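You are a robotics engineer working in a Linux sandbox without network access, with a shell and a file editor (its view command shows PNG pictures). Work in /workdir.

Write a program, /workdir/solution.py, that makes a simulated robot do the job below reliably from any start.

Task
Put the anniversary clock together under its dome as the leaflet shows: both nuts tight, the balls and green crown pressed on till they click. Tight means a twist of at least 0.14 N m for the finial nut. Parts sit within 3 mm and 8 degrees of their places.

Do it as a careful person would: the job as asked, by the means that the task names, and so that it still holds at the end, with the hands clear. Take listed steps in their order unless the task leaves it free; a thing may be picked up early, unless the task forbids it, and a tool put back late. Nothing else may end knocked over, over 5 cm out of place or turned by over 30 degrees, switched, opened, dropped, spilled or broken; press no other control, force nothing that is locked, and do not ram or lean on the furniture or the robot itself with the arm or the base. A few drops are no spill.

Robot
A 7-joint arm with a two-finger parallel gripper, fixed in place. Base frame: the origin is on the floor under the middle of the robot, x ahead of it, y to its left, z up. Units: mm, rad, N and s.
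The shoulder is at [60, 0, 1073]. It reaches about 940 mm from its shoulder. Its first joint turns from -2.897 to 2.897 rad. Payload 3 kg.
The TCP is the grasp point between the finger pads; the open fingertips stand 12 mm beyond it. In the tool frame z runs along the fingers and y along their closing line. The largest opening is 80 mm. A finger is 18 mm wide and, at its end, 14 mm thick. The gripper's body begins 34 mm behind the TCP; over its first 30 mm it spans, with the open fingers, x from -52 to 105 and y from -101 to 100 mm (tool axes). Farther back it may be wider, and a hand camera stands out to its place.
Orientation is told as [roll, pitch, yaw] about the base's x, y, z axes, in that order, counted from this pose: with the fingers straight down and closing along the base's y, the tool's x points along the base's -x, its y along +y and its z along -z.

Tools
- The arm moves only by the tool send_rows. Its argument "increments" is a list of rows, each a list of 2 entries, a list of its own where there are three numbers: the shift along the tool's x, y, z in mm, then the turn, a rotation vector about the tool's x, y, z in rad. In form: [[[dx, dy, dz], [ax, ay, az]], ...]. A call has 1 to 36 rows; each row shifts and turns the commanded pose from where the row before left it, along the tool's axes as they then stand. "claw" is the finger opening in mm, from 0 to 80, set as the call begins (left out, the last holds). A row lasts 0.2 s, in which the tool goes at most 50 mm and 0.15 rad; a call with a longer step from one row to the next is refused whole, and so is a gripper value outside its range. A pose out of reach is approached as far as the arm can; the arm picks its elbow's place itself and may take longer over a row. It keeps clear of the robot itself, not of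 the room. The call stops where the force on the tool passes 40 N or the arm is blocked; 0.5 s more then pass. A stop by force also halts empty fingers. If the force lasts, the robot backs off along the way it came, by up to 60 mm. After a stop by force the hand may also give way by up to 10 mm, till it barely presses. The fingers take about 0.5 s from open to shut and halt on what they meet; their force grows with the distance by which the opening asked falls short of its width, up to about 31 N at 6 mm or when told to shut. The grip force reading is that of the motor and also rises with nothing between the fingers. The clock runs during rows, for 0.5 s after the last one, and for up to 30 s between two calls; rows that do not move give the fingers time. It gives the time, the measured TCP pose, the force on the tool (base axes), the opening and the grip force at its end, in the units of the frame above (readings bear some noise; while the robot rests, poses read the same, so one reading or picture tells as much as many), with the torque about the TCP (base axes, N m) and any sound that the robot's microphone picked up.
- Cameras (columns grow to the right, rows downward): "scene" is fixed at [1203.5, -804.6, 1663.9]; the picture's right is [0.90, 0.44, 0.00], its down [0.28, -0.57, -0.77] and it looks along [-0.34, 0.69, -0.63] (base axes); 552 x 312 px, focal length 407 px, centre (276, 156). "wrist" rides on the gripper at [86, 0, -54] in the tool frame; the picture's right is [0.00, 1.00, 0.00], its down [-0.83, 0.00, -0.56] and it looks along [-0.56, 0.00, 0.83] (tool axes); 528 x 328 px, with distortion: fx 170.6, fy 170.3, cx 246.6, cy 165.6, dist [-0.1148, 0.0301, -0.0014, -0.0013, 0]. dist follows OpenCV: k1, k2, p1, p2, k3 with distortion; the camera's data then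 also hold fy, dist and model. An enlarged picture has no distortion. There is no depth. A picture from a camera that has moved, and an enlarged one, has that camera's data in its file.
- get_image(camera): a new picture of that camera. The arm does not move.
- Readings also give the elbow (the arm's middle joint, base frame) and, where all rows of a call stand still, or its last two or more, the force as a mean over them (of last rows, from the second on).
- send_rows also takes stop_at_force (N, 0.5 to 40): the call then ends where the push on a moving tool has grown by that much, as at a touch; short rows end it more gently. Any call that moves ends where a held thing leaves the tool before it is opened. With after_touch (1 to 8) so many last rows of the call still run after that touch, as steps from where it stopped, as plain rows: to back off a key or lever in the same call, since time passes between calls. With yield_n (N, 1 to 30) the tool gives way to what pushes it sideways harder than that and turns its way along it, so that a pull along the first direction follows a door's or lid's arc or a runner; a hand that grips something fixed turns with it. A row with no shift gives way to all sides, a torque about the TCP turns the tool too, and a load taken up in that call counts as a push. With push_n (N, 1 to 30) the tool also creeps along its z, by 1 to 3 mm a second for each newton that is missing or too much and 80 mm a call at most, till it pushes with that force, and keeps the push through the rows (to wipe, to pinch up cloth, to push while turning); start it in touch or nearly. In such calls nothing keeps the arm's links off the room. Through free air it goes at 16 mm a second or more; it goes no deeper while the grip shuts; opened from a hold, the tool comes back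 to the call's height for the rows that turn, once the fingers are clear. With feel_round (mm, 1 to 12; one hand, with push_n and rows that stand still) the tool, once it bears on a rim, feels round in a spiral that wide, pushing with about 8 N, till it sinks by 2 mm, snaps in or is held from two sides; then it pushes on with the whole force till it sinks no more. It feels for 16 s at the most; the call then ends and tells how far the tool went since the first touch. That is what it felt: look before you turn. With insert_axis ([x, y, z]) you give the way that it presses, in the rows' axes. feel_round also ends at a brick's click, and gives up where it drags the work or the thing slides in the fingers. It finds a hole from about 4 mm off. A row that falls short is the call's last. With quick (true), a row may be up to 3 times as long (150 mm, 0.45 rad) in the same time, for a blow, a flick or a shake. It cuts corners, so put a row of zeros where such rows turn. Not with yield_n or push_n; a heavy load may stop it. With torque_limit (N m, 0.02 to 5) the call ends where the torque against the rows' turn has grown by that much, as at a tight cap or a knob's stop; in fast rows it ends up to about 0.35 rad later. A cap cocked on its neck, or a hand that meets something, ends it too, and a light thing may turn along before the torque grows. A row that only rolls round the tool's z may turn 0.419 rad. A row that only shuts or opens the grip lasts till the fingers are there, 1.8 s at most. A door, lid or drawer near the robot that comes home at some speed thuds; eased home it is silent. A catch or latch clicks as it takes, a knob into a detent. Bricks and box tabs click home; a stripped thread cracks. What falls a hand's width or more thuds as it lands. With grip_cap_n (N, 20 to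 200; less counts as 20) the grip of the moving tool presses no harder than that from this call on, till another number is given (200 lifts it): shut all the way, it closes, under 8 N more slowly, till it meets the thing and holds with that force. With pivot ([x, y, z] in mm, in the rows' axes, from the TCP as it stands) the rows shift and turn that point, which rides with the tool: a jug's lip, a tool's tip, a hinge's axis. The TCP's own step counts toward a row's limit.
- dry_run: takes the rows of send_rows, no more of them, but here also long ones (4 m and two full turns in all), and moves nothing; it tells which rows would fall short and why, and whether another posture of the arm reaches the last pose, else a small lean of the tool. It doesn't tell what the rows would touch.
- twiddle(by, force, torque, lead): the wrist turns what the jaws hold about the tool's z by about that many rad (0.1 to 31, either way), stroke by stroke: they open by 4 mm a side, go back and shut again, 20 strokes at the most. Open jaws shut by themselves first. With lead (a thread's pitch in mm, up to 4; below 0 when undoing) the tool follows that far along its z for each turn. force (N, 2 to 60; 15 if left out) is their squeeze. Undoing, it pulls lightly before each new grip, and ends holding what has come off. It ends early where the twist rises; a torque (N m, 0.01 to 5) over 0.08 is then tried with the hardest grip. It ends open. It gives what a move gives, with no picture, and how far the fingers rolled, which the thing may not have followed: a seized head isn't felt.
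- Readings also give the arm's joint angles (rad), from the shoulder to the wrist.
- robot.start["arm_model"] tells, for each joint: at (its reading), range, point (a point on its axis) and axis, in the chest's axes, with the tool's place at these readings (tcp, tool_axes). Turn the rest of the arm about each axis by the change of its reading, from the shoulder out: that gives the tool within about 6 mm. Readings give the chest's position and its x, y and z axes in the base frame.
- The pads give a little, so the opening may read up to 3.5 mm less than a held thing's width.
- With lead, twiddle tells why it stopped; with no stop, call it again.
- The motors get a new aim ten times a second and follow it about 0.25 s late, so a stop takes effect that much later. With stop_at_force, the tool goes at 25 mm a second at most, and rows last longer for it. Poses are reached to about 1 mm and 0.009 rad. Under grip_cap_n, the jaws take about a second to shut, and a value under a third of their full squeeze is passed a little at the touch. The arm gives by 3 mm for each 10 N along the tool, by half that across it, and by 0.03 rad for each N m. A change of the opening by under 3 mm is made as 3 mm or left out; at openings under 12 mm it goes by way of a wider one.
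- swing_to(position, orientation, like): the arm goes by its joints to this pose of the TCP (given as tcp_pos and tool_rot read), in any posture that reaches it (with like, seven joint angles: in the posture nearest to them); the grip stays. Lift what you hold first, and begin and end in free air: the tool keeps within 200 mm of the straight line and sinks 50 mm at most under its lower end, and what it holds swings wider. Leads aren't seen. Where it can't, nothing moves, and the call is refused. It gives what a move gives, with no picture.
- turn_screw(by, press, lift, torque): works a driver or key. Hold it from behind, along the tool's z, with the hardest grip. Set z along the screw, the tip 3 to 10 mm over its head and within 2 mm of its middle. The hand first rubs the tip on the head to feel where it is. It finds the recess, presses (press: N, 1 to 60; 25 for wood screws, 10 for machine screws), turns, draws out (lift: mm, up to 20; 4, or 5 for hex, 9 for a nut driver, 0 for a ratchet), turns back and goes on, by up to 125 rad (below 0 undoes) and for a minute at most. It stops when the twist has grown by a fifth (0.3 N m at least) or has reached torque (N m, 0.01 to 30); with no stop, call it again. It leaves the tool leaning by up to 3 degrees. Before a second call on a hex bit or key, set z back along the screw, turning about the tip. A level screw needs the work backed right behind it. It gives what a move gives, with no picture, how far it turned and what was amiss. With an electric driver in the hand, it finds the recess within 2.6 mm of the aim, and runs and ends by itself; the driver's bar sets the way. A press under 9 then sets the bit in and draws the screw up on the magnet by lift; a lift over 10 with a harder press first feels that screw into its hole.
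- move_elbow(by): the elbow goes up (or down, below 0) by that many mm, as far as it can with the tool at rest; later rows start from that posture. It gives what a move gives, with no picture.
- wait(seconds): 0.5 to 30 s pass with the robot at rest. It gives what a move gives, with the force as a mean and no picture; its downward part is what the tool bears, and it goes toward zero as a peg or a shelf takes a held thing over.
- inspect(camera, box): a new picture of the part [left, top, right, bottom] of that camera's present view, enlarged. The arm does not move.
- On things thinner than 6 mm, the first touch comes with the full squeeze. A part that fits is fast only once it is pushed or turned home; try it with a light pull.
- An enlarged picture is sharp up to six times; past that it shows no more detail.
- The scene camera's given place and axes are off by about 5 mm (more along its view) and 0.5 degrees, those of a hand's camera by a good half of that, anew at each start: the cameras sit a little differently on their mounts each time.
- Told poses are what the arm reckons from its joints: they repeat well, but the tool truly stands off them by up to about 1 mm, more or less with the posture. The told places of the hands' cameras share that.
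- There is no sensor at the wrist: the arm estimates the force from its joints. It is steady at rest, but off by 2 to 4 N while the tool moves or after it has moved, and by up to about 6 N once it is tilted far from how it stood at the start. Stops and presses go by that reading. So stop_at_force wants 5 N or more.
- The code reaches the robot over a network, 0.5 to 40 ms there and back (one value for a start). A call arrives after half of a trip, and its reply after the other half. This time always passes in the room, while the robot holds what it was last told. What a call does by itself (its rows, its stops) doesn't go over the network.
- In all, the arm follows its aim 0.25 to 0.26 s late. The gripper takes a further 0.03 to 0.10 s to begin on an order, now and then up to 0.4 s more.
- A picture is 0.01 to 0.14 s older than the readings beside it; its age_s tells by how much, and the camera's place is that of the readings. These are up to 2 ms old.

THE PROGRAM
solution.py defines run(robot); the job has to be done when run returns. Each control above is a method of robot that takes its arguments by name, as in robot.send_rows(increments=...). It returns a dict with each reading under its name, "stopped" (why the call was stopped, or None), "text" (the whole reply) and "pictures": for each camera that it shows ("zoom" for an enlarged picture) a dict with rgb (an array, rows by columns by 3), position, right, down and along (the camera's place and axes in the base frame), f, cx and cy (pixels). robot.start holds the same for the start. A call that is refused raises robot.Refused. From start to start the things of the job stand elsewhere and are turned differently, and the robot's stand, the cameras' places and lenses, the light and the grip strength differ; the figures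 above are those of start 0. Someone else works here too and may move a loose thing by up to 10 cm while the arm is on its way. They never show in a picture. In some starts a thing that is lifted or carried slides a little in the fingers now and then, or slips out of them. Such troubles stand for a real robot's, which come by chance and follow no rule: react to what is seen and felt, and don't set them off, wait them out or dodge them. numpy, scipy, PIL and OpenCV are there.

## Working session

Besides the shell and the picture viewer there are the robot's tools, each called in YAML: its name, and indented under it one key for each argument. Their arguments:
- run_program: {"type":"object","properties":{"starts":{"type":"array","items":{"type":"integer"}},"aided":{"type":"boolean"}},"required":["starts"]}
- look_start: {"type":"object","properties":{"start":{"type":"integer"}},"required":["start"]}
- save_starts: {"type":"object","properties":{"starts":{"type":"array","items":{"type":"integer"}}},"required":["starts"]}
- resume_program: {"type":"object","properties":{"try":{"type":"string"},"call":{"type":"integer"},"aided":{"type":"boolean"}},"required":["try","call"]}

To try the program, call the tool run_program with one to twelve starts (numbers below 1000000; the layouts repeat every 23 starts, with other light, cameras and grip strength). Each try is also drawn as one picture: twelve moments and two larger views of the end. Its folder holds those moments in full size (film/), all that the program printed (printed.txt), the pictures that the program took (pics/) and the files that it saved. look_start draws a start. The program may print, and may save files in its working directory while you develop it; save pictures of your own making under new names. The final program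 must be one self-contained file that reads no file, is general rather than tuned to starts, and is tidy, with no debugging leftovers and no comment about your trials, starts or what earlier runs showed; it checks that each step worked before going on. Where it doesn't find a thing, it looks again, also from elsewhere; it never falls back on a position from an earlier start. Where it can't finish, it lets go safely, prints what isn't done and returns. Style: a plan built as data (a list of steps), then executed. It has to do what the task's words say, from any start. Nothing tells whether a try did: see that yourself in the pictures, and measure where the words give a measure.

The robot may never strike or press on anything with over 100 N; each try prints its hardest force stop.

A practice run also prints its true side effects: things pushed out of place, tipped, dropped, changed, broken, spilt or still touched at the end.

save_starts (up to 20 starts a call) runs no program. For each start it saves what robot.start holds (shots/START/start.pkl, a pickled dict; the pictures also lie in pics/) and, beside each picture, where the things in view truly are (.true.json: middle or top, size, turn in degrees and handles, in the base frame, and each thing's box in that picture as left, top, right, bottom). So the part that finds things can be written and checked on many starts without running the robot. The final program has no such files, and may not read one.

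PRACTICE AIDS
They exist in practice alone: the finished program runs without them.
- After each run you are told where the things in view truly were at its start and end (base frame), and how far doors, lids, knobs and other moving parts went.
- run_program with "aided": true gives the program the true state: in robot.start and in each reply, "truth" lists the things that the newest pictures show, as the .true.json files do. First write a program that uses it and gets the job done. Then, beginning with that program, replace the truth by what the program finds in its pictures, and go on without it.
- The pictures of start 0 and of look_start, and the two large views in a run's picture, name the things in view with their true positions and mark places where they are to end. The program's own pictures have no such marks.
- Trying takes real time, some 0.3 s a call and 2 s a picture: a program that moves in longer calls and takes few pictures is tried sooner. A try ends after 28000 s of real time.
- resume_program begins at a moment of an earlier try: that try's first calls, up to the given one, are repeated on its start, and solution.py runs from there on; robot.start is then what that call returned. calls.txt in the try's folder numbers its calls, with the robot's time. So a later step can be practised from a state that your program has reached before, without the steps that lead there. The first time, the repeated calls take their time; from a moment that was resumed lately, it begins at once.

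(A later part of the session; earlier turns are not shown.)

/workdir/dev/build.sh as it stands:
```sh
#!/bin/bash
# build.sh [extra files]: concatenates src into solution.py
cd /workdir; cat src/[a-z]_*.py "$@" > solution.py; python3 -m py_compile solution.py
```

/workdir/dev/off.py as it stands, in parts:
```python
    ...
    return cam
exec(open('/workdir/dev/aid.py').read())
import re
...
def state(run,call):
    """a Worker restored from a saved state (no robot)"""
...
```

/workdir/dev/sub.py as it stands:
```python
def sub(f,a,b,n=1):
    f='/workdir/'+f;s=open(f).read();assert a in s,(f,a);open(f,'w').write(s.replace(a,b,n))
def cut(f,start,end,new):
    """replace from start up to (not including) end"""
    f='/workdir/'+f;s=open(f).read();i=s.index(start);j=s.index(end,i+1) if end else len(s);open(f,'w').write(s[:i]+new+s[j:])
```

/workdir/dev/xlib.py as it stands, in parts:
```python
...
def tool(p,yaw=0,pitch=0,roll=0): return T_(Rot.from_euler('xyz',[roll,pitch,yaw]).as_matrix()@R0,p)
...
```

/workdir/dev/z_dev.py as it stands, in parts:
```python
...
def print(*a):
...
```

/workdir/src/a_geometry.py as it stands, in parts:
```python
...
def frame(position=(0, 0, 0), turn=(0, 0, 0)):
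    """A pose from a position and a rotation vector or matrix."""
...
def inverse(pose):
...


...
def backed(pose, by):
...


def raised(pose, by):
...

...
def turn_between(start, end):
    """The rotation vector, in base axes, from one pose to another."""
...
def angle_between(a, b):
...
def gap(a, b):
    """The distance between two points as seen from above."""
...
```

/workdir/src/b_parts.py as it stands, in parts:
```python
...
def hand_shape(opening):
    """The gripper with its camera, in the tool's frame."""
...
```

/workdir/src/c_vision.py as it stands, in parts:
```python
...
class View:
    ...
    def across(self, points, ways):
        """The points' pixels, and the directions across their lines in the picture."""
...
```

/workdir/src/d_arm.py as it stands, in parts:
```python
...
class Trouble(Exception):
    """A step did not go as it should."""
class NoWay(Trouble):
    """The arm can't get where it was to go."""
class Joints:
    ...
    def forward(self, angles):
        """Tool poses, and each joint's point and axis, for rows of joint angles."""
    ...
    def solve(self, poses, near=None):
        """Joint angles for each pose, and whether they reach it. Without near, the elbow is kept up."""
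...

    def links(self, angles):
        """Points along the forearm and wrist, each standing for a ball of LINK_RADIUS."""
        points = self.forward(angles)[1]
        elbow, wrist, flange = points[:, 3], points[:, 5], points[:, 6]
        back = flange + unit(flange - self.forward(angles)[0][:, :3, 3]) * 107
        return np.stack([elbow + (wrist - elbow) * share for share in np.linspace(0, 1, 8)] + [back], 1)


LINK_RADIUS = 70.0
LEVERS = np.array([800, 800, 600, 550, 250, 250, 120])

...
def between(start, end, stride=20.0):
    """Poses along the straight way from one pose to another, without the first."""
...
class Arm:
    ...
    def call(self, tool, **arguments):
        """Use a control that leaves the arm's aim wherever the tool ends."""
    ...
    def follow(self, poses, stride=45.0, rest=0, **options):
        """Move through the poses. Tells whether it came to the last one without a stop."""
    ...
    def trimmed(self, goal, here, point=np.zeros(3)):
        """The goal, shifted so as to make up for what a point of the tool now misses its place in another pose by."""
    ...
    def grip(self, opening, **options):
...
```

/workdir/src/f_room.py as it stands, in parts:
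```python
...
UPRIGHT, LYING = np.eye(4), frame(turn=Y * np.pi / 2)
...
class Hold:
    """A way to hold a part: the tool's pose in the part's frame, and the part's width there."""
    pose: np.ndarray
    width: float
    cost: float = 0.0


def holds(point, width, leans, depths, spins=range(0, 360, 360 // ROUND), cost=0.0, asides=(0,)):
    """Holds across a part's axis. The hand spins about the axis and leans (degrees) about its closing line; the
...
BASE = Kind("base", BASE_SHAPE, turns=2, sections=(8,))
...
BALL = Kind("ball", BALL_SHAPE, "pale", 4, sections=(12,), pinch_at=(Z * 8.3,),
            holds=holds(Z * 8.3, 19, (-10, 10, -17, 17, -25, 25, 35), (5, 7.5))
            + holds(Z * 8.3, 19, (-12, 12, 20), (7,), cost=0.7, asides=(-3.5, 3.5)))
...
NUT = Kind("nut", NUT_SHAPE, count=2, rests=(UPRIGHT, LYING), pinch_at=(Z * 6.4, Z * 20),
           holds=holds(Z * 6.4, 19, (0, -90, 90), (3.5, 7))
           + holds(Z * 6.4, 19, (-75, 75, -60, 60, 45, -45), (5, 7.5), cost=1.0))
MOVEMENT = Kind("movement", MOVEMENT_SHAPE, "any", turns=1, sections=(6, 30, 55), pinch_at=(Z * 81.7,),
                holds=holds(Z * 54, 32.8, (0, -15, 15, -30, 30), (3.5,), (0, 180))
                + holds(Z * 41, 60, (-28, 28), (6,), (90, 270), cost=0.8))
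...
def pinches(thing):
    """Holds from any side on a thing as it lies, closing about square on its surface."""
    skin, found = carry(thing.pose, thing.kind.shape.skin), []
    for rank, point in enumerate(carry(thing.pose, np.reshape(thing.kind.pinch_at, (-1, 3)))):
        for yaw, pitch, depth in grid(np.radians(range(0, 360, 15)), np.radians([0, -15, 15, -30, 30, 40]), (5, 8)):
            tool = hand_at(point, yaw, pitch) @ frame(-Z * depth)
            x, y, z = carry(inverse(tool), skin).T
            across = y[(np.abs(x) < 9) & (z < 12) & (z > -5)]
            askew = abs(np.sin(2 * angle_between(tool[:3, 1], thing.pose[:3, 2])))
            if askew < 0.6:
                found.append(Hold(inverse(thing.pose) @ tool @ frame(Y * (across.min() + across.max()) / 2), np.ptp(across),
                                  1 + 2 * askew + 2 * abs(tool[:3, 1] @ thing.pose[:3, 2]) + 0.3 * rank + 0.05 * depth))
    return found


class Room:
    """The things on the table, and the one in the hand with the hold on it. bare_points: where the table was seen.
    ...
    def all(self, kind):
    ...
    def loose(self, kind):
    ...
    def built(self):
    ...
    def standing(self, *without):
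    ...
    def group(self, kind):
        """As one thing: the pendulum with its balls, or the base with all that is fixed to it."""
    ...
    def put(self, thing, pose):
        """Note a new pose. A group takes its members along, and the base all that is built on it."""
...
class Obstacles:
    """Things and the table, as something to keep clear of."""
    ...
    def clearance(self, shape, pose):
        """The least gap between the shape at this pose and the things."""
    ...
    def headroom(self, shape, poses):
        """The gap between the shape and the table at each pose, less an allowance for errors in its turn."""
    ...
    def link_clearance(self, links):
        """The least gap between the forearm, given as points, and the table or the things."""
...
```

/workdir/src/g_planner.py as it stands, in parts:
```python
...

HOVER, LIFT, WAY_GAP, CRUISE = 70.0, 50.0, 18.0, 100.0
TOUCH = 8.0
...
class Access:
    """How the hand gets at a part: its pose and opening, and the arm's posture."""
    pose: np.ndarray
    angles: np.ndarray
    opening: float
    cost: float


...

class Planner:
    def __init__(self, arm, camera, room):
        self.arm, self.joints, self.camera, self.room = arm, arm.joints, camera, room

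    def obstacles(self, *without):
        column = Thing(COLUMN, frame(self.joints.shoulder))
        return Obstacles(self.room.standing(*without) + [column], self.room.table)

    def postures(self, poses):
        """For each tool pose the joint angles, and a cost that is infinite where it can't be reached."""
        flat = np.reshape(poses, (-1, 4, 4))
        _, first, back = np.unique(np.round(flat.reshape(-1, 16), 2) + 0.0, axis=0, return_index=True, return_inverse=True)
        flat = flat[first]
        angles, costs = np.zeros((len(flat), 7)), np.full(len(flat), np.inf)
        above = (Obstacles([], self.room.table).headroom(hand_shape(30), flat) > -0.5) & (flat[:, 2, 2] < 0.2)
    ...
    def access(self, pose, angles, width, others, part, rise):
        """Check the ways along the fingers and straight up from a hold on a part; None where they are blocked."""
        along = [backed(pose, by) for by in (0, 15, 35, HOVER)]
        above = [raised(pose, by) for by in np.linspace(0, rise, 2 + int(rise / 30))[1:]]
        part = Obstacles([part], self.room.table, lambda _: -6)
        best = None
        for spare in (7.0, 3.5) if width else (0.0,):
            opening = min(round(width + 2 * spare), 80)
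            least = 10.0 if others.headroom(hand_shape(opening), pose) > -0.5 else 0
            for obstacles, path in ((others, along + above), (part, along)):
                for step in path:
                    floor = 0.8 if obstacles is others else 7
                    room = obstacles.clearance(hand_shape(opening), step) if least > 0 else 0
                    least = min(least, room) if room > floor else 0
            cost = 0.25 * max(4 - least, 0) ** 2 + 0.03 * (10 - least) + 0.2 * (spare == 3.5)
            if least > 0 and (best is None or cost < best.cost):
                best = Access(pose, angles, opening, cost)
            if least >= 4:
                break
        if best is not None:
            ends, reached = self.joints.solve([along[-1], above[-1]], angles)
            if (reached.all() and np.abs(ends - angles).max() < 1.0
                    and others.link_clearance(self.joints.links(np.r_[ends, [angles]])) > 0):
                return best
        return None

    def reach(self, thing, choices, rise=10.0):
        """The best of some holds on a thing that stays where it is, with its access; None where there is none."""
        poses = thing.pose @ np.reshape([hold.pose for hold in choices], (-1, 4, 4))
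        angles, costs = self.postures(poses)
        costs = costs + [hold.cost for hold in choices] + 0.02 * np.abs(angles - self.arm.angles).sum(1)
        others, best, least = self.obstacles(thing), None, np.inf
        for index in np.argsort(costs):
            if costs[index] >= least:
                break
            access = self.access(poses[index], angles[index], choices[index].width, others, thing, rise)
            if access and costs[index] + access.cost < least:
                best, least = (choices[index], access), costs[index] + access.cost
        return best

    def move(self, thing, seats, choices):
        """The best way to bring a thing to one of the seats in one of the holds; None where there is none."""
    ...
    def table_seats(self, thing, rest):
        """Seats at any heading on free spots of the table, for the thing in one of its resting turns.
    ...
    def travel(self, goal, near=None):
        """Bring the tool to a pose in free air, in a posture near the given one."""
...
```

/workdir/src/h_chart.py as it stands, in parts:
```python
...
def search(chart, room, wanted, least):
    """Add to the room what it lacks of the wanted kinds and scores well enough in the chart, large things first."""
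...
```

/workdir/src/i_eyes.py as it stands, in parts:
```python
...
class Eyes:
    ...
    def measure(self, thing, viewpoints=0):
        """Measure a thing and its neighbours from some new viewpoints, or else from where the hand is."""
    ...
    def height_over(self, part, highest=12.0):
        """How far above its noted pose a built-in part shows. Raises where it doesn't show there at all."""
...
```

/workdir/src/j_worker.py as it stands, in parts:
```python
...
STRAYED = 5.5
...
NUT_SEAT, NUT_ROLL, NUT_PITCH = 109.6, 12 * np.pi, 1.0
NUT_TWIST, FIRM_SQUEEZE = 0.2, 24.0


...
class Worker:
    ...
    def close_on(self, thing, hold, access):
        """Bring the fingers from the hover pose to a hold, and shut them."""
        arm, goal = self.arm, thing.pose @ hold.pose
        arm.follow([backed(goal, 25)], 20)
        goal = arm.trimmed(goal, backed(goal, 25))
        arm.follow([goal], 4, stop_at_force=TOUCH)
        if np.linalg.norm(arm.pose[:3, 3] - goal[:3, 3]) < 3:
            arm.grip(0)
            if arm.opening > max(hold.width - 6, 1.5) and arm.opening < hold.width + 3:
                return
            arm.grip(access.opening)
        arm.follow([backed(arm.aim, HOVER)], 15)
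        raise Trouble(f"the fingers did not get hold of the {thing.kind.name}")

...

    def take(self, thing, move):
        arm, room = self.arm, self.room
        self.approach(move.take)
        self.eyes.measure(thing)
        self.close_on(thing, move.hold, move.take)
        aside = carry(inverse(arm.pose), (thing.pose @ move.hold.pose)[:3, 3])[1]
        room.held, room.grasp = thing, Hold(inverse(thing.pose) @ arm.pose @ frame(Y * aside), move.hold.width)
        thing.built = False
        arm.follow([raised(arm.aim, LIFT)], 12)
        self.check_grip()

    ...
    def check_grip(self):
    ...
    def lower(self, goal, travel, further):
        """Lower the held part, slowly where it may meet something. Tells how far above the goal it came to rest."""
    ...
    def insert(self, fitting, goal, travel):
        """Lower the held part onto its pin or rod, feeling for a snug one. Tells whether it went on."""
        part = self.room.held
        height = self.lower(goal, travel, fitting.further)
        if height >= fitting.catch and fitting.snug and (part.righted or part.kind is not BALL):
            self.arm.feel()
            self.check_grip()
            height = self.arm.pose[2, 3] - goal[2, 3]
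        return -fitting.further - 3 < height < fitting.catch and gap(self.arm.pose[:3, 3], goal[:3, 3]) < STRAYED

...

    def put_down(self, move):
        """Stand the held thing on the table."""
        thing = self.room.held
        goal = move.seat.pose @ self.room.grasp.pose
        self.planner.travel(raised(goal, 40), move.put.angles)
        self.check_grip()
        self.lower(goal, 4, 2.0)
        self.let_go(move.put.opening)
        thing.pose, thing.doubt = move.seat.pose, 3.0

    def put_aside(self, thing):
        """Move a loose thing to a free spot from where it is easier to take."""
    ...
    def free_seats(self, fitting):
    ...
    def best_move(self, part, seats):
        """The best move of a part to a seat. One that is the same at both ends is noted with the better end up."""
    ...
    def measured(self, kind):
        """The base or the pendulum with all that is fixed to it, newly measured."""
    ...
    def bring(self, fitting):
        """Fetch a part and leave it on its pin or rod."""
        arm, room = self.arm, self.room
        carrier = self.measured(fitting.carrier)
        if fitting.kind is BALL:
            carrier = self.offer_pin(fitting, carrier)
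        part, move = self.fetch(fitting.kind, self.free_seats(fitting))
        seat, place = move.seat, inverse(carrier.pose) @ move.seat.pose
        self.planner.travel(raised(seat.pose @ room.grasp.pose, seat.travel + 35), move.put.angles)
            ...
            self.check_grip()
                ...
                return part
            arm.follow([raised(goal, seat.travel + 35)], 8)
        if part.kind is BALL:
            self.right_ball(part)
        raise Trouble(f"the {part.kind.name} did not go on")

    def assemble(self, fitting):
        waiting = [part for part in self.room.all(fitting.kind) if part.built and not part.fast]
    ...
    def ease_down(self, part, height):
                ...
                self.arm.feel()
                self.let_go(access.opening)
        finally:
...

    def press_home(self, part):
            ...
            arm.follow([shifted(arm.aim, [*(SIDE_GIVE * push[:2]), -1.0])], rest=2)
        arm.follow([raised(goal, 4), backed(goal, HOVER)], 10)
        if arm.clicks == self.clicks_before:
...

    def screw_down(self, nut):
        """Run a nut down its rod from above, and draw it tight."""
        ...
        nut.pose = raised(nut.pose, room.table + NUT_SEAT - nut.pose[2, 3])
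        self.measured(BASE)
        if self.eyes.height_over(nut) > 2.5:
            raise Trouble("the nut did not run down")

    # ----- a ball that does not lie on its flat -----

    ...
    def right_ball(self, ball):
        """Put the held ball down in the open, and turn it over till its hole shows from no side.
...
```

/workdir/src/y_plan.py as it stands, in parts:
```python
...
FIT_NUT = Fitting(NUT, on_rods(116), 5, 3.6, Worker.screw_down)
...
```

```bash
cd /workdir && cat > /tmp/e5.py <<'EOF'
import sys;sys.path.insert(0,'/workdir/dev')
from sub import *
cut('src/d_arm.py','    def links(self, angles):','LINK_RADIUS = 70.0','''    def links(self, angles):
        """Points along the forearm, its housing beside the wrist, and the wrist, each standing for a ball of LINK_RADIUS."""
        poses, points, axes = self.forward(angles)
        elbow, wrist = points[:, 3], points[:, 5]
        return np.stack([elbow + (wrist - elbow) * share for share in np.linspace(0, 1, 8)]
                        + [elbow + (wrist - elbow) * share + axes[:, 5] * out for share, out in ((0.6, 40), (0.8, 55), (1, 72))]
                        + [poses[:, :3, 3] - 207 * poses[:, :3, 2]], 1)


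''')
# holds
sub('src/f_room.py','''    """A way to hold a part: the tool's pose in the part's frame, and the part's width there."""
    pose: np.ndarray
    width: float
    cost: float = 0.0
''','''    """A way to hold a part: the tool's pose in the part's frame, and the part's width there.
    play: how much narrower the part may turn out, where the fingertips only just reach its widest place."""
    pose: np.ndarray
    width: float
    cost: float = 0.0
    play: float = 0.0
''')
cut('src/f_room.py','''            across = y[(np.abs(x) < 9)''','''    return found


class Room''','''            across = y[(np.abs(x) < 9) & (z < 12) & (z > -5)]
            inner = y[(np.abs(x) < 8) & (z < 9.5) & (z > -5)]
            askew = abs(np.sin(2 * angle_between(tool[:3, 1], thing.pose[:3, 2])))
            if askew < 0.6 and len(inner):
                play = np.ptp(across) - np.ptp(inner)
                cost = 1 + 2 * askew + 2 * abs(tool[:3, 1] @ thing.pose[:3, 2]) + 0.3 * rank + 0.05 * depth + 1.5 * (play > 4)
                found.append(Hold(inverse(thing.pose) @ tool @ frame(Y * (across.min() + across.max()) / 2), np.ptp(across),
                                  cost, play))
''')
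# planner
sub('src/g_planner.py','''    """How the hand gets at a part: its pose and opening, and the arm's posture."""
    pose: np.ndarray
    angles: np.ndarray
    opening: float
    cost: float
''','''    """How the hand gets at a part: its pose and opening, the arm's posture, and from how far back it comes."""
    pose: np.ndarray
    angles: np.ndarray
    opening: float
    cost: float
    hover: float = HOVER
''')
sub('src/g_planner.py','HOVER, LIFT, WAY_GAP, CRUISE = 70.0, 50.0, 18.0, 100.0','HOVER, SHORT_HOVER, LIFT, WAY_GAP, CRUISE = 70.0, 40.0, 50.0, 18.0, 100.0')
sub('src/g_planner.py','''class Planner:
    def __init__(self, arm, camera, room):
        self.arm, self.joints, self.camera, self.room = arm, arm.joints, camera, room
''','''class Planner:
    """failures: the tool poses at which something went wrong; others are then preferred."""

    def __init__(self, arm, camera, room):
        self.arm, self.joints, self.camera, self.room = arm, arm.joints, camera, room
        self.failures = []
''')
cut('src/g_planner.py','''            least = 10.0 if others.headroom''','''    def reach(self''','''            headroom = others.headroom(hand_shape(opening), pose)
            least = 10.0 if headroom > -0.5 else 0
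            for obstacles, path in ((others, along + above), (part, along)):
                for step in path:
                    floor = 0.8 if obstacles is others else 7
                    room = obstacles.clearance(hand_shape(opening), step) if least > 0 else 0
                    least = min(least, room) if room > floor else 0
            cost = 0.25 * max(4 - least, 0) ** 2 + 0.03 * (10 - least) + 0.2 * (spare == 3.5) + 0.2 * max(2 - headroom, 0)
            if least > 0 and (best is None or cost < best.cost):
                best = Access(pose, angles, opening, cost)
            if least >= 4:
                break
        if best is None:
            return None
        best.cost += sum(gap(failure[:3, 3], pose[:3, 3]) < 12 and np.linalg.norm(turn_between(failure, pose)) < 0.2
                         for failure in self.failures)
        for best.hover in (HOVER, SHORT_HOVER):
            ends, reached = self.joints.solve([backed(pose, best.hover), above[-1]], angles)
            if (reached.all() and np.abs(ends - angles).max() < 1.0
                    and others.link_clearance(self.joints.links(np.r_[ends, [angles]])) > 0):
                return best
            best.cost += 1.0
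        return None

''')
# worker
cut('src/j_worker.py','''        arm.follow([backed(goal, 25)], 20)''','''    def take(self, thing, move)''','''        if arm.follow([backed(goal, 25)], 20):
            goal = arm.trimmed(goal, backed(goal, 25))
            arm.follow(between(arm.aim, backed(goal, 6), 4) + between(backed(goal, 6), goal, 1.5), stop_at_force=TOUCH)
        if np.linalg.norm(arm.pose[:3, 3] - goal[:3, 3]) < 3:
            arm.grip(0)
            if max(hold.width - hold.play - 6, 1.5) < arm.opening < hold.width + 3:
                return
            arm.grip(access.opening)
        self.planner.failures.append(goal)
        arm.follow([backed(goal, 25), backed(goal, access.hover)] if np.linalg.norm(arm.pose[:3, 3] - goal[:3, 3]) < 25
                   else [backed(goal, access.hover)], 15)
        raise Trouble(f"the fingers did not get hold of the {thing.kind.name}")

    def approach(self, access):
        """Go to the hover pose of an access, with the fingers ready for it."""
        self.arm.grip(access.opening)
        self.planner.travel(backed(access.pose, access.hover), access.angles)

''')
sub('src/j_worker.py','''        arm.follow([backed(goal, 25), backed(goal, access.hover)] if np.linalg.norm(arm.pose[:3, 3] - goal[:3, 3]) < 25
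                   else [backed(goal, access.hover)], 15)
''','''        arm.follow([backed(goal, access.hover)], 15)
''')
sub('src/j_worker.py','''        room.held, room.grasp = thing, Hold(inverse(thing.pose) @ arm.pose @ frame(Y * aside), move.hold.width)
''','''        width = move.hold.width - move.hold.play * (arm.opening < move.hold.width - 6)
        room.held, room.grasp = thing, Hold(inverse(thing.pose) @ arm.pose @ frame(Y * aside), width)
''')
cut('src/j_worker.py','''        part = self.room.held
        height = self.lower(goal''','''    def put_down''','''        arm, part = self.arm, self.room.held
        height = self.lower(goal, travel, fitting.further)
        if fitting.snug and (part.righted or part.kind is not BALL):
            for urge in (lambda: arm.follow([raised(arm.aim, -height - 1)], 0.8, stop_at_force=TOUCH), arm.feel):
                if height >= fitting.catch:
                    urge()
                    self.check_grip()
                    height = arm.pose[2, 3] - goal[2, 3]
        return -fitting.further - 3 < height < fitting.catch and gap(arm.pose[:3, 3], goal[:3, 3]) < STRAYED

    def let_go(self, access):
        self.arm.grip(access.opening)
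        self.room.held = None
        self.arm.follow([backed(self.arm.aim, access.hover)], 12)

''')
sub('src/j_worker.py','self.let_go(move.put.opening)','self.let_go(move.put)',5)
sub('src/j_worker.py','self.let_go(access.opening)','self.let_go(access)',5)
sub('src/j_worker.py','arm.follow([raised(goal, 4), backed(goal, HOVER)], 10)','arm.follow([raised(goal, 4), backed(goal, found[1].hover)], 10)')
cut('src/j_worker.py','''    def screw_down''','''    # ----- a ball that does not lie''','''    def clear_sweep(self, nut):
        """Move aside the loose parts that the hand would sweep over as it turns a nut."""
        for other in self.room.standing(*self.room.built()):
            obstacle = Obstacles([other], self.room.table)
            if other.kind.holds and min(obstacle.clearance(hand_shape(30), nut.pose @ hold.pose) for hold in NUT_TURNING) < 8:
                self.eyes.measure(other, 2)
                self.put_aside(other)

    def twiddle_home(self):
        """Turn the held nut till the twist rises to the torque, after all its turns or twice running. Tells whether it did."""
        rolled, rose = 0.0, False
        while rolled < NUT_ROLL + 25:
            reply = self.arm.call("twiddle", by=25 if rolled < 10 else 31, force=15, torque=NUT_TWIST, lead=NUT_PITCH)
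            roll, rose_before, rose = abs(reply["fingers rolled"]), rose, "torque" in str(reply["stopped"])
            rolled += max(roll, 3)
            if rose and (rolled > NUT_ROLL - 4 or rose_before and roll < 1):
                return True
            if self.arm.opening < 10:
                break
        return False

    def screw_down(self, nut):
        """Run a nut down its rod from above, and draw it tight."""
        room = self.room
        self.clear_sweep(nut)
        clock = self.measured(BASE)
        nut.pose = raised(nut.pose, self.eyes.height_over(nut, 8))
        found = self.planner.reach(nut, NUT_TURNING)
        if found is None:
            raise NoWay("there is no way to turn the nut")
        hold, access = found
        self.approach(access)
        self.eyes.measure(room.group(BASE))
        self.close_on(nut, hold, access)
        tight = self.twiddle_home()
        self.let_go(access)
        nut.pose = raised(nut.pose, room.table + NUT_SEAT - nut.pose[2, 3])
        self.measured(BASE)
        if self.eyes.height_over(nut) > 2.5 or not tight:
            raise Trouble("the nut is not tight")

''')
sub('src/j_worker.py','        clock = self.measured(BASE)\n','        self.measured(BASE)\n')
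sub('src/j_worker.py','NUT_TWIST, FIRM_SQUEEZE = 0.2, 24.0\n','NUT_TWIST, NUT_TURNING = 0.2, holds(Z * 6.4, 19, (0,), (7,))\n')
sub('src/j_worker.py','''            arm.follow([raised(goal, seat.travel + 35)], 8)
        if part.kind is BALL:
            self.right_ball(part)
''','''            arm.follow([raised(goal, seat.travel + 35)], 8)
        if part.kind is BALL:
            self.right_ball(part)
        else:
            self.planner.failures.append(goal)
''')
EOF
python3 /tmp/e5.py && dev/build.sh dev/z_dev.py && cat > dev/t7.py <<'EOF'
exec(open('/workdir/dev/off.py').read())
w=state('039_start7',937)
nut=[n for n in w.room.all(NUT) if n.built and not n.fast][0]
h,a=w.planner.reach(nut,NUT_TURNING);print(a.cost,a.hover,a.angles)
w=state('039_start1',605)
for n in w.room.loose(NUT):
    m=w.best_move(n,w.free_seats(FIT_NUT));print(n.middle,m and (m.cost,m.take.pose[:3,2],m.put.pose[:3,2]))
w=state('039_start7',61)
mv=w.room.all(MOVEMENT)[0]
m=w.planner.move(mv,w.planner.table_seats(mv,UPRIGHT),MOVEMENT.holds+pinches(mv));print(m.cost,m.hold.width,m.hold.play,m.hold.cost,inverse(m.hold.pose)[:3,3],m.take.pose[:3,2])
EOF
OMP_NUM_THREADS=1 python3 dev/t7.py; W=250 dev/tt.sh 039_start4 785 835;  W=250 dev/tt.sh 039_start4 700 735
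```

```text
1.0210000000000015 40.0 [0.95 1.19 0.   0.69 0.   1.26 1.01]
[524.86 497.1  748.76] None
[423.85 630.24 748.89] (np.float64(2.3661929628200995), array([ 0.26,  0.02, -0.97]), array([ 0.47, -0.84, -0.26]))
1.8054123222342604 4.76460983396953 0.0 1.2500000000000002 [ 0.  -0.  86.7] [ 0.  0. -1.]
   # update base 2 True [0.72,0.72] [550.11,415.24,739.49] ERR [-0.9,1.2,-1.0] tilt 0/0 yaw 133/-47.0
   # update movement 2 True [0.75,0.76] [405.42,353.13,740.44] ERR [-0.2,0.8,0.5] tilt 0/0 yaw 48/48.0
   # update movement 2 True [0.72,0.79] [405.69,352.53,740.38] ERR [0.1,0.2,0.5] tilt 0/0 yaw 48/48.0
   # move movement 0.0s ('cost',0.11,'slide',0,'open',47,47,'take z',[0.0,0.0,-1.0],'put z',[0.0,0.0,-1.0],'in tool',[0.0,0.0,57.5])
795 {n2,'claw': 47.0} -> 1328.2 [419.3,356.4,911.6] [0.002,-0.003,-2.869] F[-0.9,0.0,-2.3] w47.2
   # update movement 1 True [0.72] [404.94,352.05,740.42] ERR [-0.7,-0.3,0.5] tilt 0/0 yaw 48/48.0
798 {n3} -> 1333.8 [404.9,351.7,822.7] [-0.002,0.003,0.841] F[-0.4,0.7,-0.9] w47.2
799 {n7,saf: 8.0} -> 1335.8 [404.3,352.0,798.6] [-0.002,0.003,0.841] F[0.4,0.3,0.6] w47.2
800 {n2,'claw': 0.0} -> 1336.9 [404.5,352.0,798.7] [-0.002,0.003,0.841] F[0.9,0.4,0.8] w33.1
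801 {n5} -> 1338.4 [404.3,351.4,843.8] [-0.002,0.0,0.841] F[-0.6,-0.7,-0.2] w0.0 ['stopped in row 5: the held thing left the tool; the commanded pose is now the measured one']
   # PRINT trouble (stand the movement on the platform): the movement slipped out of the fingers
   # STATE 801
802 {n2,'claw': 80.0} -> 1339.7 [404.6,351.5,844.0] [-0.002,0.0,0.841] F[-0.1,-0.2,-0.2] w79.9
   # update base 2 True [0.73,0.74] [550.44,415.33,739.58] ERR [-0.6,1.3,-0.9] tilt 0/0 yaw 133/-47.0
   # update movement 2 True [0.72,0.7] [402.07,350.34,739.37] ERR [0.4,1.0,-0.5] tilt 0/0 yaw 47/47.0
   # move movement 0.0s ('cost',0.11,'slide',0,'open',47,47,'take z',[0.0,0.0,-1.0],'put z',[0.0,0.0,-1.0],'in tool',[0.0,0.0,57.5])
830 {n2,'claw': 47.0} -> 1368.5 [392.4,340.8,910.9] [0.0,0.0,0.801] F[0.5,-0.2,-1.8] w47.2
   # update movement 1 True [0.71] [401.76,350.02,739.44] ERR [0.1,0.7,-0.5] tilt 0/0 yaw 47/47.0
833 {n3} -> 1370.8 [402.2,349.9,822.1] [0.0,0.0,0.822] F[-0.8,0.3,0.3] w47.2
834 {n7,saf: 8.0} -> 1372.8 [401.6,350.9,797.1] [-0.002,0.0,0.822] F[0.0,-1.2,-0.1] w47.2
835 {n2,'claw': 0.0} -> 1373.9 [401.6,350.6,796.8] [0.0,0.0,0.822] F[-0.3,-1.6,0.4] w33.1
   # update nut 1 True [0.63] [510.36,299.98,749.01] ERR [0.6,1.5,0.0] tilt 90/90 yaw -105/-104.0
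   # update movement 1 True [0.84] [406.98,353.23,740.3] ERR [1.4,0.9,0.4] tilt 0/0 yaw 48/48.0
703 {n3} -> 1088.6 [503.0,271.2,772.3] [-0.004,0.786,-1.826] F[-3.8,-0.6,-2.2] w32.8
704 {n7,saf: 8.0} -> 1091.0 [507.3,288.5,755.2] [-0.004,0.786,-1.826] F[-3.0,-1.1,-1.2] w32.8 ["stopped in row 7: the force on the tool changed by as much as was asked; the commanded pose now lies on the row's line,as far along as the tool got"]
705 {n2,'claw': 0.0} -> 1092.1 [507.3,288.5,755.2] [-0.004,0.786,-1.826] F[-2.7,-1.4,-1.3] w18.0
706 {n5} -> 1093.7 [507.5,287.8,804.8] [-0.004,0.786,-1.826] F[-1.4,-2.1,-3.0] w18.0
   # held nut [0.74] in tool [4.64,0.01,12.06] [-0.71,-0.0,-0.71] ERR [0.9,1.7,0.8] tilt 90/90 yaw 72/174.0
   # move nut 0.2s ('cost',0.83,'slide',0,'open',19,33,'take z',[0.17,0.69,-0.71],'put z',[-0.67,0.22,-0.71],'in tool',[4.6,0.0,12.1])
708 swing_to {} -> 1095.4 [512.0,292.1,881.4] [-0.003,0.803,-1.815] F[-1.8,-1.0,4.1] w0.0 ['stopped: the held thing left the tool; the commanded pose is now the measured one']
   # PRINT trouble (screw nut 2 tight): the arm was stopped on its way (the held thing left the tool; the commanded pose is now the measured one)
   # STATE 708
709 {n2,'claw': 80.0} -> 1096.8 [512.5,291.1,874.7] [-0.014,0.796,-1.832] F[-2.6,0.4,-1.3] w79.9
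   # update base 2 True [0.75,0.73] [550.73,413.79,739.73] ERR [-0.3,0.8,-0.8] tilt 0/0 yaw 132/-48.0
   # update movement 2 True [0.83,0.78] [405.77,352.88,740.46] ERR [0.1,0.5,0.6] tilt 0/0 yaw 48/48.0
```

```bash
cd /workdir && cat > dev/slips.py <<'EOF'
import glob,re,sys,collections
for f in sorted(glob.glob('/workdir/runs/0*/trace.txt')):
    if int(f.split('/')[-2][:3])<int(sys.argv[1]): continue
    L=open(f).read().split('\n');last=None;takes=0;out=[];z0=None;nuts=[]
    for i,l in enumerate(L):
        if '# move' in l and 'None' not in l: mv=l
        if "'claw': 0.0" in l and 'send_rows' in l:
            m=re.search(r'-> ([\d.]+) \[(.*?)\]',l);t0=float(m[1]);z0=eval(m[2])[2];takes+=1
            last=globals().get('mv','')
            if 'move nut' in last and 'w0.0' not in l: nuts.append(last.split("'in tool', ")[-1][:-1])
        if 'left the tool' in l and not l.startswith('   #'):
            m=re.search(r'-> ([\d.]+) \[(.*?)\]',l)
            out.append(f"   {l.split()[0]} {l.split()[1]} dt {float(m[1])-t0:.1f} dz {eval(m[2])[2]-z0:.0f} {last.split()[2]} {last.split(chr(39)+'take z'+chr(39))[-1][:22]} {last.split(chr(39)+'in tool')[-1]}")
    print(f.split('/')[-2],takes,sorted(set(nuts)));print('\n'.join(out)) if out else 0
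EOF
python3 dev/slips.py 34 | cut -c1-200
```

```text
034_start11 1 ['[-6.4, 0.0, 3.5]']
034_start20 26 ['[-5.7, 0.0, 4.5]', '[-6.4, 0.0, 3.5]', '[4.5, 0.0, 12.0]', '[5.2, 0.0, 12.1]']
   496 send_rows dt 1.6 dz 50 nut , [-0.0, 0.0, -1.0], ' ', [-6.4, 0.0, 3.5])
   596 send_rows dt 1.2 dz 41 nut , [-0.1, 0.7, -0.71],  ', [4.5, 0.0, 12.0])
034_start5 24 ['[-6.2, 0.0, 3.5]', '[-6.4, 0.0, 3.5]', '[5.0, -0.0, 3.9]', '[6.4, 0.0, 3.5]']
   346 send_rows dt 1.4 dz 49 foot , [-0.0, -0.5, -0.87], ', [-3.7, 0.0, 15.5])
   685 send_rows dt 1.5 dz 50 dome , [0.0, 0.0, -1.0], 'p ', [0.0, 0.0, 233.5])
034_start8 23 ['[-4.8, -0.0, 3.3]', '[-5.3, -0.0, 3.0]', '[-6.4, 0.0, 3.5]']
035_start8 0 []
036_start15 8 []
036_start2 8 []
036_start7 8 []
037_start0 21 ['[-6.4, 0.0, 3.5]', '[0.7, -14.5, 5.0]']
037_start1 18 ['[-0.1, 15.0, 5.0]', '[-6.4, -0.1, 5.3]', '[-6.4, 0.0, 3.5]']
037_start11 17 ['[-6.4, 0.0, 3.5]']
037_start13 0 []
037_start15 0 []
037_start2 52 []
   1993 send_rows dt 1.7 dz 50 ball , [-0.08, -0.15, -0.98 ', [1.4, -0.0, 13.2])
   2709 swing_to dt 5.0 dz 142 ball , [-0.12, 0.12, -0.98] ', [1.4, -0.0, 13.2])
037_start20 0 []
037_start3 20 ['[-6.4, 0.0, 3.5]', '[-6.6, -0.1, 3.6]']
037_start4 35 ['[0.4, -14.8, 8.0]']
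   313 send_rows dt 1.4 dz 41 ball , [-0.17, -0.04, -0.98 ', [1.4, -0.0, 13.2])
   1149 send_rows dt 1.9 dz 50 ball , [-0.15, -0.08, -0.98 ', [-1.4, -0.0, 13.2])
   1618 send_rows dt 1.9 dz 50 ball , [-0.15, -0.09, -0.98 ', [-1.4, -0.0, 13.2])
   1779 swing_to dt 3.0 dz 40 ball , [-0.15, -0.08, -0.98 ', [-1.4, -0.0, 13.2])
037_start7 0 []
038_start10 23 ['[-6.4, 0.0, 3.5]', '[-7.1, 0.0, 3.5]', '[5.5, 0.0, 10.7]', '[5.9, 0.0, 11.0]']
038_start13 24 ['[-6.1, 0.7, 3.4]', '[-6.4, 0.0, 3.5]', '[-6.5, -0.1, 4.5]', '[-6.9, -0.1, 4.4]']
038_start15 11 []
038_start18 12 ['[6.2, 0.4, 3.3]']
   178 send_rows dt 1.5 dz 48 ball , [-0.17, 0.0, -0.98], ', [-1.4, 0.0, 13.2])
   221 swing_to dt 3.2 dz 102 ball , [-0.17, -0.04, -0.98 ', [-1.4, -0.0, 13.2])
038_start2 10 []
038_start3 23 ['[-6.0, -0.0, 3.7]', '[-6.0, 0.0, 3.5]', '[-6.4, 0.0, 3.5]']
039_start0 25 ['[-6.2, 0.0, 9.2]', '[-6.3, 0.2, 8.2]', '[-6.4, 0.0, 3.5]', '[-7.0, 0.1, 4.5]', '[0.7, -14.5, 5.0]']
039_start1 16 []
039_start15 27 ['[-6.2, -0.0, 3.6]', '[-6.4, 0.0, 3.5]', '[5.5, 0.0, 10.7]', '[5.6, 0.0, 11.1]']
039_start2 24 ['[-6.2, -0.1, 4.2]', '[-6.4, 0.0, 3.5]', '[5.3, -0.2, 4.0]', '[6.4, 0.0, 3.5]']
039_start4 26 ['[-6.2, 0.0, 9.2]', '[-6.7, 0.0, 9.2]', '[0.4, -14.8, 8.0]', '[4.5, 0.0, 12.0]', '[5.6, -0.0, 4.6]', '[6.4, 0.0, 3.5]']
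   708 swing_to dt 3.3 dz 126 nut , [0.18, 0.69, -0.71], ', [4.5, 0.0, 12.0])
   801 send_rows dt 1.5 dz 45 movement , [0.0, 0.0, -1.0], 'p ', [0.0, 0.0, 57.5])
039_start7 27 ['[-5.5, 0.0, 10.7]', '[-5.5, 0.3, 3.4]', '[-6.4, 0.0, 3.5]', '[4.5, 0.0, 12.0]']
   862 swing_to dt 4.6 dz 166 nut , [0.62, 0.34, -0.71], ', [4.5, 0.0, 12.0])
```

```bash
cd /workdir && cat > /tmp/e6.py <<'EOF'
import sys;sys.path.insert(0,'/workdir/dev')
from sub import *
sub('src/f_room.py','''           + holds(Z * 6.4, 19, (-75, 75, -60, 60, 45, -45), (5, 7.5), cost=1.0))''','''           + holds(Z * 6.4, 19, (-75, 75, -60, 60), (5, 7.5), cost=1.0) + holds(Z * 6.4, 19, (45, -45), (5, 7.5), cost=2.2))''')
EOF
python3 /tmp/e6.py && dev/build.sh dev/z_dev.py && free -m && df -h /workdir | tail -1
```

```text
               total        used        free      shared  buff/cache   available
Mem:            3984         370        3528          13         327        3613
Swap:              0           0           0
/dev/vda        252G  4.4G   77G   6% /
```

run_program:
  starts: [7,1,18,14,21,22]
  aided: true

```text
start 7: the program ran to its end; ended at 1863 s after 1104 calls; force stops 0; side effects: none; picture: runs/040_start7/film.png
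truly, at the start (base frame, mm): clock base middle [491.0, 624.0, 801.0], turned -138.0 degrees; pendulum middle [377.0, 516.0, 769.0], turned -127.0 degrees; pillar foot middle [315.0, 799.0, 746.0], turned 104.0 degrees; clock pillar middle [324.0, 628.0, 771.0], turned 18.0 degrees; pillar foot middle [367.0, 689.0, 746.0], turned 120.0 degrees; clock pillar middle [338.0, 354.0, 771.0], turned 65.0 degrees; clock platform middle [609.0, 190.0, 747.0], turned -120.0 degrees; clock movement middle [651.0, 537.0, 781.0], turned -83.0 degrees; glass dome middle [724.0, 426.0, 860.0], turned -130.0 degrees; pendulum ball middle [241.0, 736.0, 749.0], turned 143.0 degrees; pendulum ball middle [146.0, 553.0, 749.0], turned 147.0 degrees; pendulum ball middle [207.0, 763.0, 749.0], turned -119.0 degrees; pendulum ball middle [8.0, 756.0, 749.0], turned 41.0 degrees; finial nut middle [542.0, 484.0, 749.0], turned -36.0 degrees; finial nut middle [326.0, 439.0, 749.0], turned -151.0 degrees; clock crown middle [245.0, 534.0, 748.0], turned -80.0 degrees
truly, at the end (base frame, mm): clock base middle [490.0, 623.0, 801.0], turned -138.0 degrees; pendulum middle [490.0, 623.0, 804.0], turned -48.0 degrees; clock pillar middle [455.0, 591.0, 814.0], turned 16.0 degrees; clock pillar middle [526.0, 654.0, 814.0], turned -133.0 degrees; clock platform middle [491.0, 622.0, 852.0], turned -138.0 degrees; clock movement middle [490.0, 622.0, 891.0], turned -136.0 degrees; glass dome middle [491.0, 624.0, 882.0], turned -103.0 degrees; pendulum ball middle [473.0, 642.0, 789.0], turned 159.0 degrees; finial nut middle [455.0, 591.0, 865.0], turned 155.0 degrees; finial nut middle [526.0, 655.0, 865.0], turned -75.0 degrees; clock crown middle [491.0, 622.0, 940.0], turned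 -78.0 degrees; platform rest middle [467.0, 340.0, 749.0], turned -45.0 degrees
[60] trouble (make room round the base): the movement slipped out of the fingers
[439] trouble (press ball 3 onto the pendulum): the ball slipped out of the fingers
[613] trouble (press ball 3 onto the pendulum): the ball did not go on
calls 1104 pics 343 real 1917s cpu 159s mem 460

start 1: the program ran to its end; ended at 1378 s after 822 calls; force stops 0; side effects: none; picture: runs/040_start1/film.png
truly, at the start (base frame, mm): clock base middle [300.0, 490.0, 801.0], turned 0.0 degrees; pendulum middle [298.0, 643.0, 769.0], turned 52.0 degrees; pillar foot middle [128.0, 571.0, 746.0], turned -110.0 degrees; clock pillar middle [273.0, 285.0, 771.0], turned 61.0 degrees; pillar foot middle [141.0, 525.0, 746.0], turned 33.0 degrees; clock pillar middle [138.0, 609.0, 771.0], turned 91.0 degrees; clock platform middle [499.0, 412.0, 751.0], turned 152.0 degrees; clock movement middle [213.0, 340.0, 781.0], turned -156.0 degrees; glass dome middle [555.0, 614.0, 860.0], turned 78.0 degrees; pendulum ball middle [-9.0, 636.0, 749.0], turned -115.0 degrees; pendulum ball middle [94.0, 396.0, 760.0], turned 114.0 degrees; pendulum ball middle [124.0, 300.0, 749.0], turned -108.0 degrees; pendulum ball middle [39.0, 509.0, 749.0], turned -28.0 degrees; finial nut middle [423.0, 630.0, 749.0], turned -176.0 degrees; finial nut middle [526.0, 496.0, 749.0], turned -15.0 degrees; clock crown middle [211.0, 684.0, 748.0], turned 128.0 degrees
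truly, at the end (base frame, mm): clock base middle [301.0, 489.0, 801.0], turned -1.0 degrees; pendulum middle [301.0, 489.0, 804.0], turned 179.0 degrees; pillar foot middle [349.0, 488.0, 777.0], turned -143.0 degrees; clock pillar middle [253.0, 490.0, 814.0], turned 74.0 degrees; clock pillar middle [349.0, 488.0, 814.0], turned 60.0 degrees; clock platform middle [302.0, 489.0, 852.0], turned 179.0 degrees; clock movement middle [302.0, 490.0, 891.0], turned 177.0 degrees; glass dome middle [301.0, 489.0, 882.0], turned 92.0 degrees; pendulum ball middle [300.0, 463.0, 789.0], turned -57.0 degrees; finial nut middle [253.0, 490.0, 865.0], turned 90.0 degrees; finial nut middle [349.0, 488.0, 865.0], turned -17.0 degrees; clock crown middle [301.0, 489.0, 940.0], turned -62.0 degrees; clock parts board middle [33.0, 391.0, 749.0], turned 2.0 degrees
[304] trouble (press ball 4 onto the pendulum): the ball is not where it was
calls 822 pics 292 real 1551s cpu 141s mem 574

start 18: the program ran to its end; ended at 1785 s after 1052 calls; force stops 0; side effects: none; picture: runs/040_start18/film.png
truly, at the start (base frame, mm): clock base middle [642.0, -400.0, 801.0], turned -85.0 degrees; pendulum middle [713.0, -248.0, 769.0], turned -46.0 degrees; pillar foot middle [658.0, -160.0, 746.0], turned 157.0 degrees; clock pillar middle [399.0, -242.0, 771.0], turned 47.0 degrees; pillar foot middle [686.0, -47.0, 746.0], turned 98.0 degrees; clock pillar middle [602.0, -217.0, 747.0], turned -84.0 degrees; clock platform middle [490.0, -688.0, 751.0], turned -141.0 degrees; clock movement middle [578.0, -545.0, 781.0], turned 178.0 degrees; glass dome middle [730.0, -583.0, 860.0], turned -175.0 degrees; pendulum ball middle [543.0, -128.0, 760.0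], turned 57.0 degrees; pendulum ball middle [385.0, -331.0, 749.0], turned 171.0 degrees; pendulum ball middle [608.0, -57.0, 749.0], turned -127.0 degrees; pendulum ball middle [744.0, -85.0, 749.0], turned -80.0 degrees; finial nut middle [390.0, -731.0, 749.0], turned -51.0 degrees; finial nut middle [494.0, -546.0, 749.0], turned 71.0 degrees; clock crown middle [554.0, 55.0, 748.0], turned 64.0 degrees
truly, at the end (base frame, mm): clock base middle [643.0, -399.0, 801.0], turned -85.0 degrees; pendulum middle [644.0, -399.0, 804.0], turned 8.0 degrees; clock pillar middle [639.0, -352.0, 814.0], turned 53.0 degrees; clock pillar middle [648.0, -447.0, 814.0], turned 70.0 degrees; clock platform middle [644.0, -400.0, 852.0], turned -85.0 degrees; clock movement middle [643.0, -400.0, 891.0], turned -85.0 degrees; glass dome middle [646.0, -400.0, 882.0], turned -171.0 degrees; pendulum ball middle [618.0, -403.0, 789.0], turned -73.0 degrees; finial nut middle [639.0, -352.0, 865.0], turned 54.0 degrees; finial nut middle [648.0, -447.0, 865.0], turned -71.0 degrees; clock crown middle [644.0, -399.0, 940.0], turned -165.0 degrees; clock parts board middle [500.0, -140.0, 749.0], turned -90.0 degrees
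[67] trouble (make room round the base): the arm was stopped on its way (the held thing left the tool; the commanded pose is now the measured one)
[109] trouble (put the pendulum on the centre pin): the arm was stopped on its way (the held thing left the tool; the commanded pose is now the measured one)
[276] trouble (press ball 1 onto the pendulum): the ball did not go on
[545] trouble (put foot 1 on its rod): the foot slipped out of the fingers
calls 1052 pics 344 real 1918s cpu 172s mem 455

start 14: the program ran to its end; ended at 2013 s after 1804 calls; force stops 0; side effects: none; picture: runs/040_start14/film.png
truly, at the start (base frame, mm): clock base middle [556.0, 238.0, 801.0], turned -49.0 degrees; pendulum middle [632.0, 371.0, 769.0], turned -26.0 degrees; pillar foot middle [392.0, 485.0, 746.0], turned 133.0 degrees; clock pillar middle [275.0, 462.0, 782.0], turned 48.0 degrees; pillar foot middle [424.0, 626.0, 746.0], turned 9.0 degrees; clock pillar middle [242.0, 351.0, 747.0], turned 141.0 degrees; clock platform middle [716.0, 174.0, 747.0], turned 29.0 degrees; clock movement middle [571.0, 424.0, 781.0], turned 61.0 degrees; glass dome middle [915.0, 154.0, 860.0], turned -43.0 degrees; pendulum ball middle [344.0, 453.0, 760.0], turned 77.0 degrees; pendulum ball middle [289.0, 320.0, 749.0], turned 136.0 degrees; pendulum ball middle [367.0, 170.0, 749.0], turned 16.0 degrees; finial nut middle [668.0, -116.0, 749.0], turned -57.0 degrees; finial nut middle [455.0, 164.0, 749.0], turned -105.0 degrees; clock crown middle [496.0, 372.0, 748.0], turned 38.0 degrees; clock parts board middle [335.0, 389.0, 749.0], turned -41.0 degrees
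truly, at the end (base frame, mm): clock base middle [568.0, 224.0, 801.0], turned -50.0 degrees; pendulum middle [567.0, 225.0, 804.0], turned 39.0 degrees; clock pillar middle [537.0, 261.0, 814.0], turned 14.0 degrees; pillar foot middle [537.0, 261.0, 777.0], turned -28.0 degrees; clock pillar middle [599.0, 188.0, 814.0], turned 62.0 degrees; clock platform middle [568.0, 225.0, 852.0], turned -50.0 degrees; clock movement middle [571.0, 424.0, 781.0], turned 61.0 degrees; glass dome middle [915.0, 154.0, 860.0], turned -43.0 degrees; pendulum ball middle [584.0, 204.0, 789.0], turned 56.0 degrees; pendulum ball middle [547.0, 208.0, 789.0], turned -163.0 degrees; pendulum ball middle [551.0, 245.0, 789.0], turned 0.0 degrees; finial nut middle [537.0, 261.0, 865.0], turned 90.0 degrees; finial nut middle [132.0, 554.0, 749.0], turned 152.0 degrees; clock crown middle [496.0, 372.0, 748.0], turned 38.0 degrees; clock parts board middle [335.0, 389.0, 749.0], turned -41.0 degrees
[216] trouble (press ball 2 onto the pendulum): the ball did not go on
[301] trouble (press ball 3 onto the pendulum): the fingers did not get hold of the ball
[360] trouble (press ball 4 onto the pendulum): the ball is not where it was
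[600] trouble (put pillar 2 on its rod): the base is not where it was
[657] trouble (put pillar 2 on its rod): the base is not where it was
[712] trouble (put pillar 2 on its rod): the base is not where it was
[769] trouble (put pillar 2 on its rod): the base is not where it was
[826] trouble (put pillar 2 on its rod): the base is not where it was
[883] trouble (put pillar 2 on its rod): the base is not where it was
[940] trouble (put pillar 2 on its rod): the base is not where it was
[1159] trouble (screw nut 2 tight): the nut did not go on
[1177] trouble (screw nut 2 tight): the base is not where it was
[1281] trouble (screw nut 2 tight): the base can't be found
[1385] trouble (screw nut 2 tight): the base can't be found
[1489] trouble (screw nut 2 tight): the base can't be found
[1593] trouble (screw nut 2 tight): the base can't be found
[1697] trouble (screw nut 2 tight): the base can't be found
[1801] trouble (screw nut 2 tight): the base can't be found
[1804] not done: screw nut 2 tight; stand the movement on the platform; press the crown onto the movement; set the dome over the clock; look the clock over; stand clear
calls 1804 pics 932 real 2224s cpu 277s mem 581

start 21: the program ran to its end; ended at 1326 s after 748 calls; force stops 0; side effects: none; picture: runs/040_start21/film.png
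truly, at the start (base frame, mm): clock base middle [506.0, 107.0, 801.0], turned 28.0 degrees; pendulum middle [566.0, 309.0, 769.0], turned -24.0 degrees; pillar foot middle [453.0, 378.0, 746.0], turned 53.0 degrees; clock pillar middle [650.0, 320.0, 771.0], turned -7.0 degrees; pillar foot middle [638.0, 447.0, 746.0], turned -145.0 degrees; clock pillar middle [607.0, 366.0, 771.0], turned -55.0 degrees; clock platform middle [819.0, 210.0, 747.0], turned -75.0 degrees; clock movement middle [744.0, 107.0, 781.0], turned 78.0 degrees; glass dome middle [896.0, -141.0, 860.0], turned -48.0 degrees; pendulum ball middle [462.0, 456.0, 749.0], turned 27.0 degrees; pendulum ball middle [653.0, 384.0, 749.0], turned 101.0 degrees; pendulum ball middle [662.0, 192.0, 749.0], turned -39.0 degrees; pendulum ball middle [651.0, 258.0, 749.0], turned -33.0 degrees; finial nut middle [905.0, 247.0, 749.0], turned -148.0 degrees; finial nut middle [859.0, 92.0, 749.0], turned -133.0 degrees; clock crown middle [349.0, 550.0, 748.0], turned 90.0 degrees
truly, at the end (base frame, mm): clock base middle [506.0, 107.0, 801.0], turned 27.0 degrees; clock platform middle [506.0, 107.0, 852.0], turned -153.0 degrees; clock movement middle [506.0, 107.0, 891.0], turned 27.0 degrees; glass dome middle [505.0, 107.0, 882.0], turned 145.0 degrees; pendulum ball middle [519.0, 84.0, 789.0], turned -21.0 degrees; pendulum ball middle [495.0, 130.0, 789.0], turned 145.0 degrees; finial nut middle [464.0, 85.0, 865.0], turned -78.0 degrees; finial nut middle [549.0, 129.0, 865.0], turned 64.0 degrees; clock crown middle [506.0, 107.0, 940.0], turned -63.0 degrees; platform rest middle [679.0, -14.0, 749.0], turned -45.0 degrees
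calls 748 pics 248 real 1502s cpu 123s mem 452

start 22: the program ran to its end; ended at 1434 s after 834 calls; force stops 0; side effects: none; picture: runs/040_start22/film.png
truly, at the start (base frame, mm): clock base middle [601.0, 229.0, 801.0], turned -45.0 degrees; pendulum middle [731.0, 398.0, 769.0], turned -120.0 degrees; pillar foot middle [653.0, 335.0, 746.0], turned 20.0 degrees; clock pillar middle [495.0, 557.0, 771.0], turned 175.0 degrees; pillar foot middle [330.0, 442.0, 750.0], turned -127.0 degrees; clock pillar middle [707.0, 154.0, 771.0], turned 155.0 degrees; clock platform middle [508.0, 144.0, 747.0], turned -39.0 degrees; clock movement middle [831.0, 222.0, 781.0], turned -12.0 degrees; glass dome middle [982.0, 62.0, 860.0], turned -149.0 degrees; pendulum ball middle [416.0, 193.0, 749.0], turned -92.0 degrees; pendulum ball middle [559.0, 555.0, 749.0], turned 72.0 degrees; pendulum ball middle [633.0, 392.0, 749.0], turned -25.0 degrees; pendulum ball middle [410.0, 363.0, 760.0], turned -157.0 degrees; finial nut middle [778.0, 71.0, 749.0], turned -64.0 degrees; finial nut middle [849.0, -101.0, 749.0], turned 161.0 degrees; clock crown middle [331.0, 489.0, 748.0], turned 9.0 degrees
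truly, at the end (base frame, mm): clock base middle [601.0, 230.0, 801.0], turned -44.0 degrees; pendulum middle [601.0, 230.0, 804.0], turned -44.0 degrees; clock pillar middle [567.0, 263.0, 814.0], turned 158.0 degrees; clock pillar middle [636.0, 197.0, 814.0], turned 158.0 degrees; clock platform middle [602.0, 230.0, 852.0], turned -44.0 degrees; clock movement middle [602.0, 230.0, 891.0], turned -44.0 degrees; glass dome middle [600.0, 230.0, 882.0], turned 2.0 degrees; finial nut middle [567.0, 264.0, 865.0], turned 98.0 degrees; finial nut middle [636.0, 197.0, 865.0], turned -60.0 degrees; clock crown middle [602.0, 230.0, 940.0], turned -118.0 degrees; platform rest middle [714.0, 21.0, 749.0], turned -45.0 degrees
[469] trouble (put pillar 2 on its rod): the pillar slipped out of the fingers
calls 834 pics 298 real 1665s cpu 137s mem 457
```

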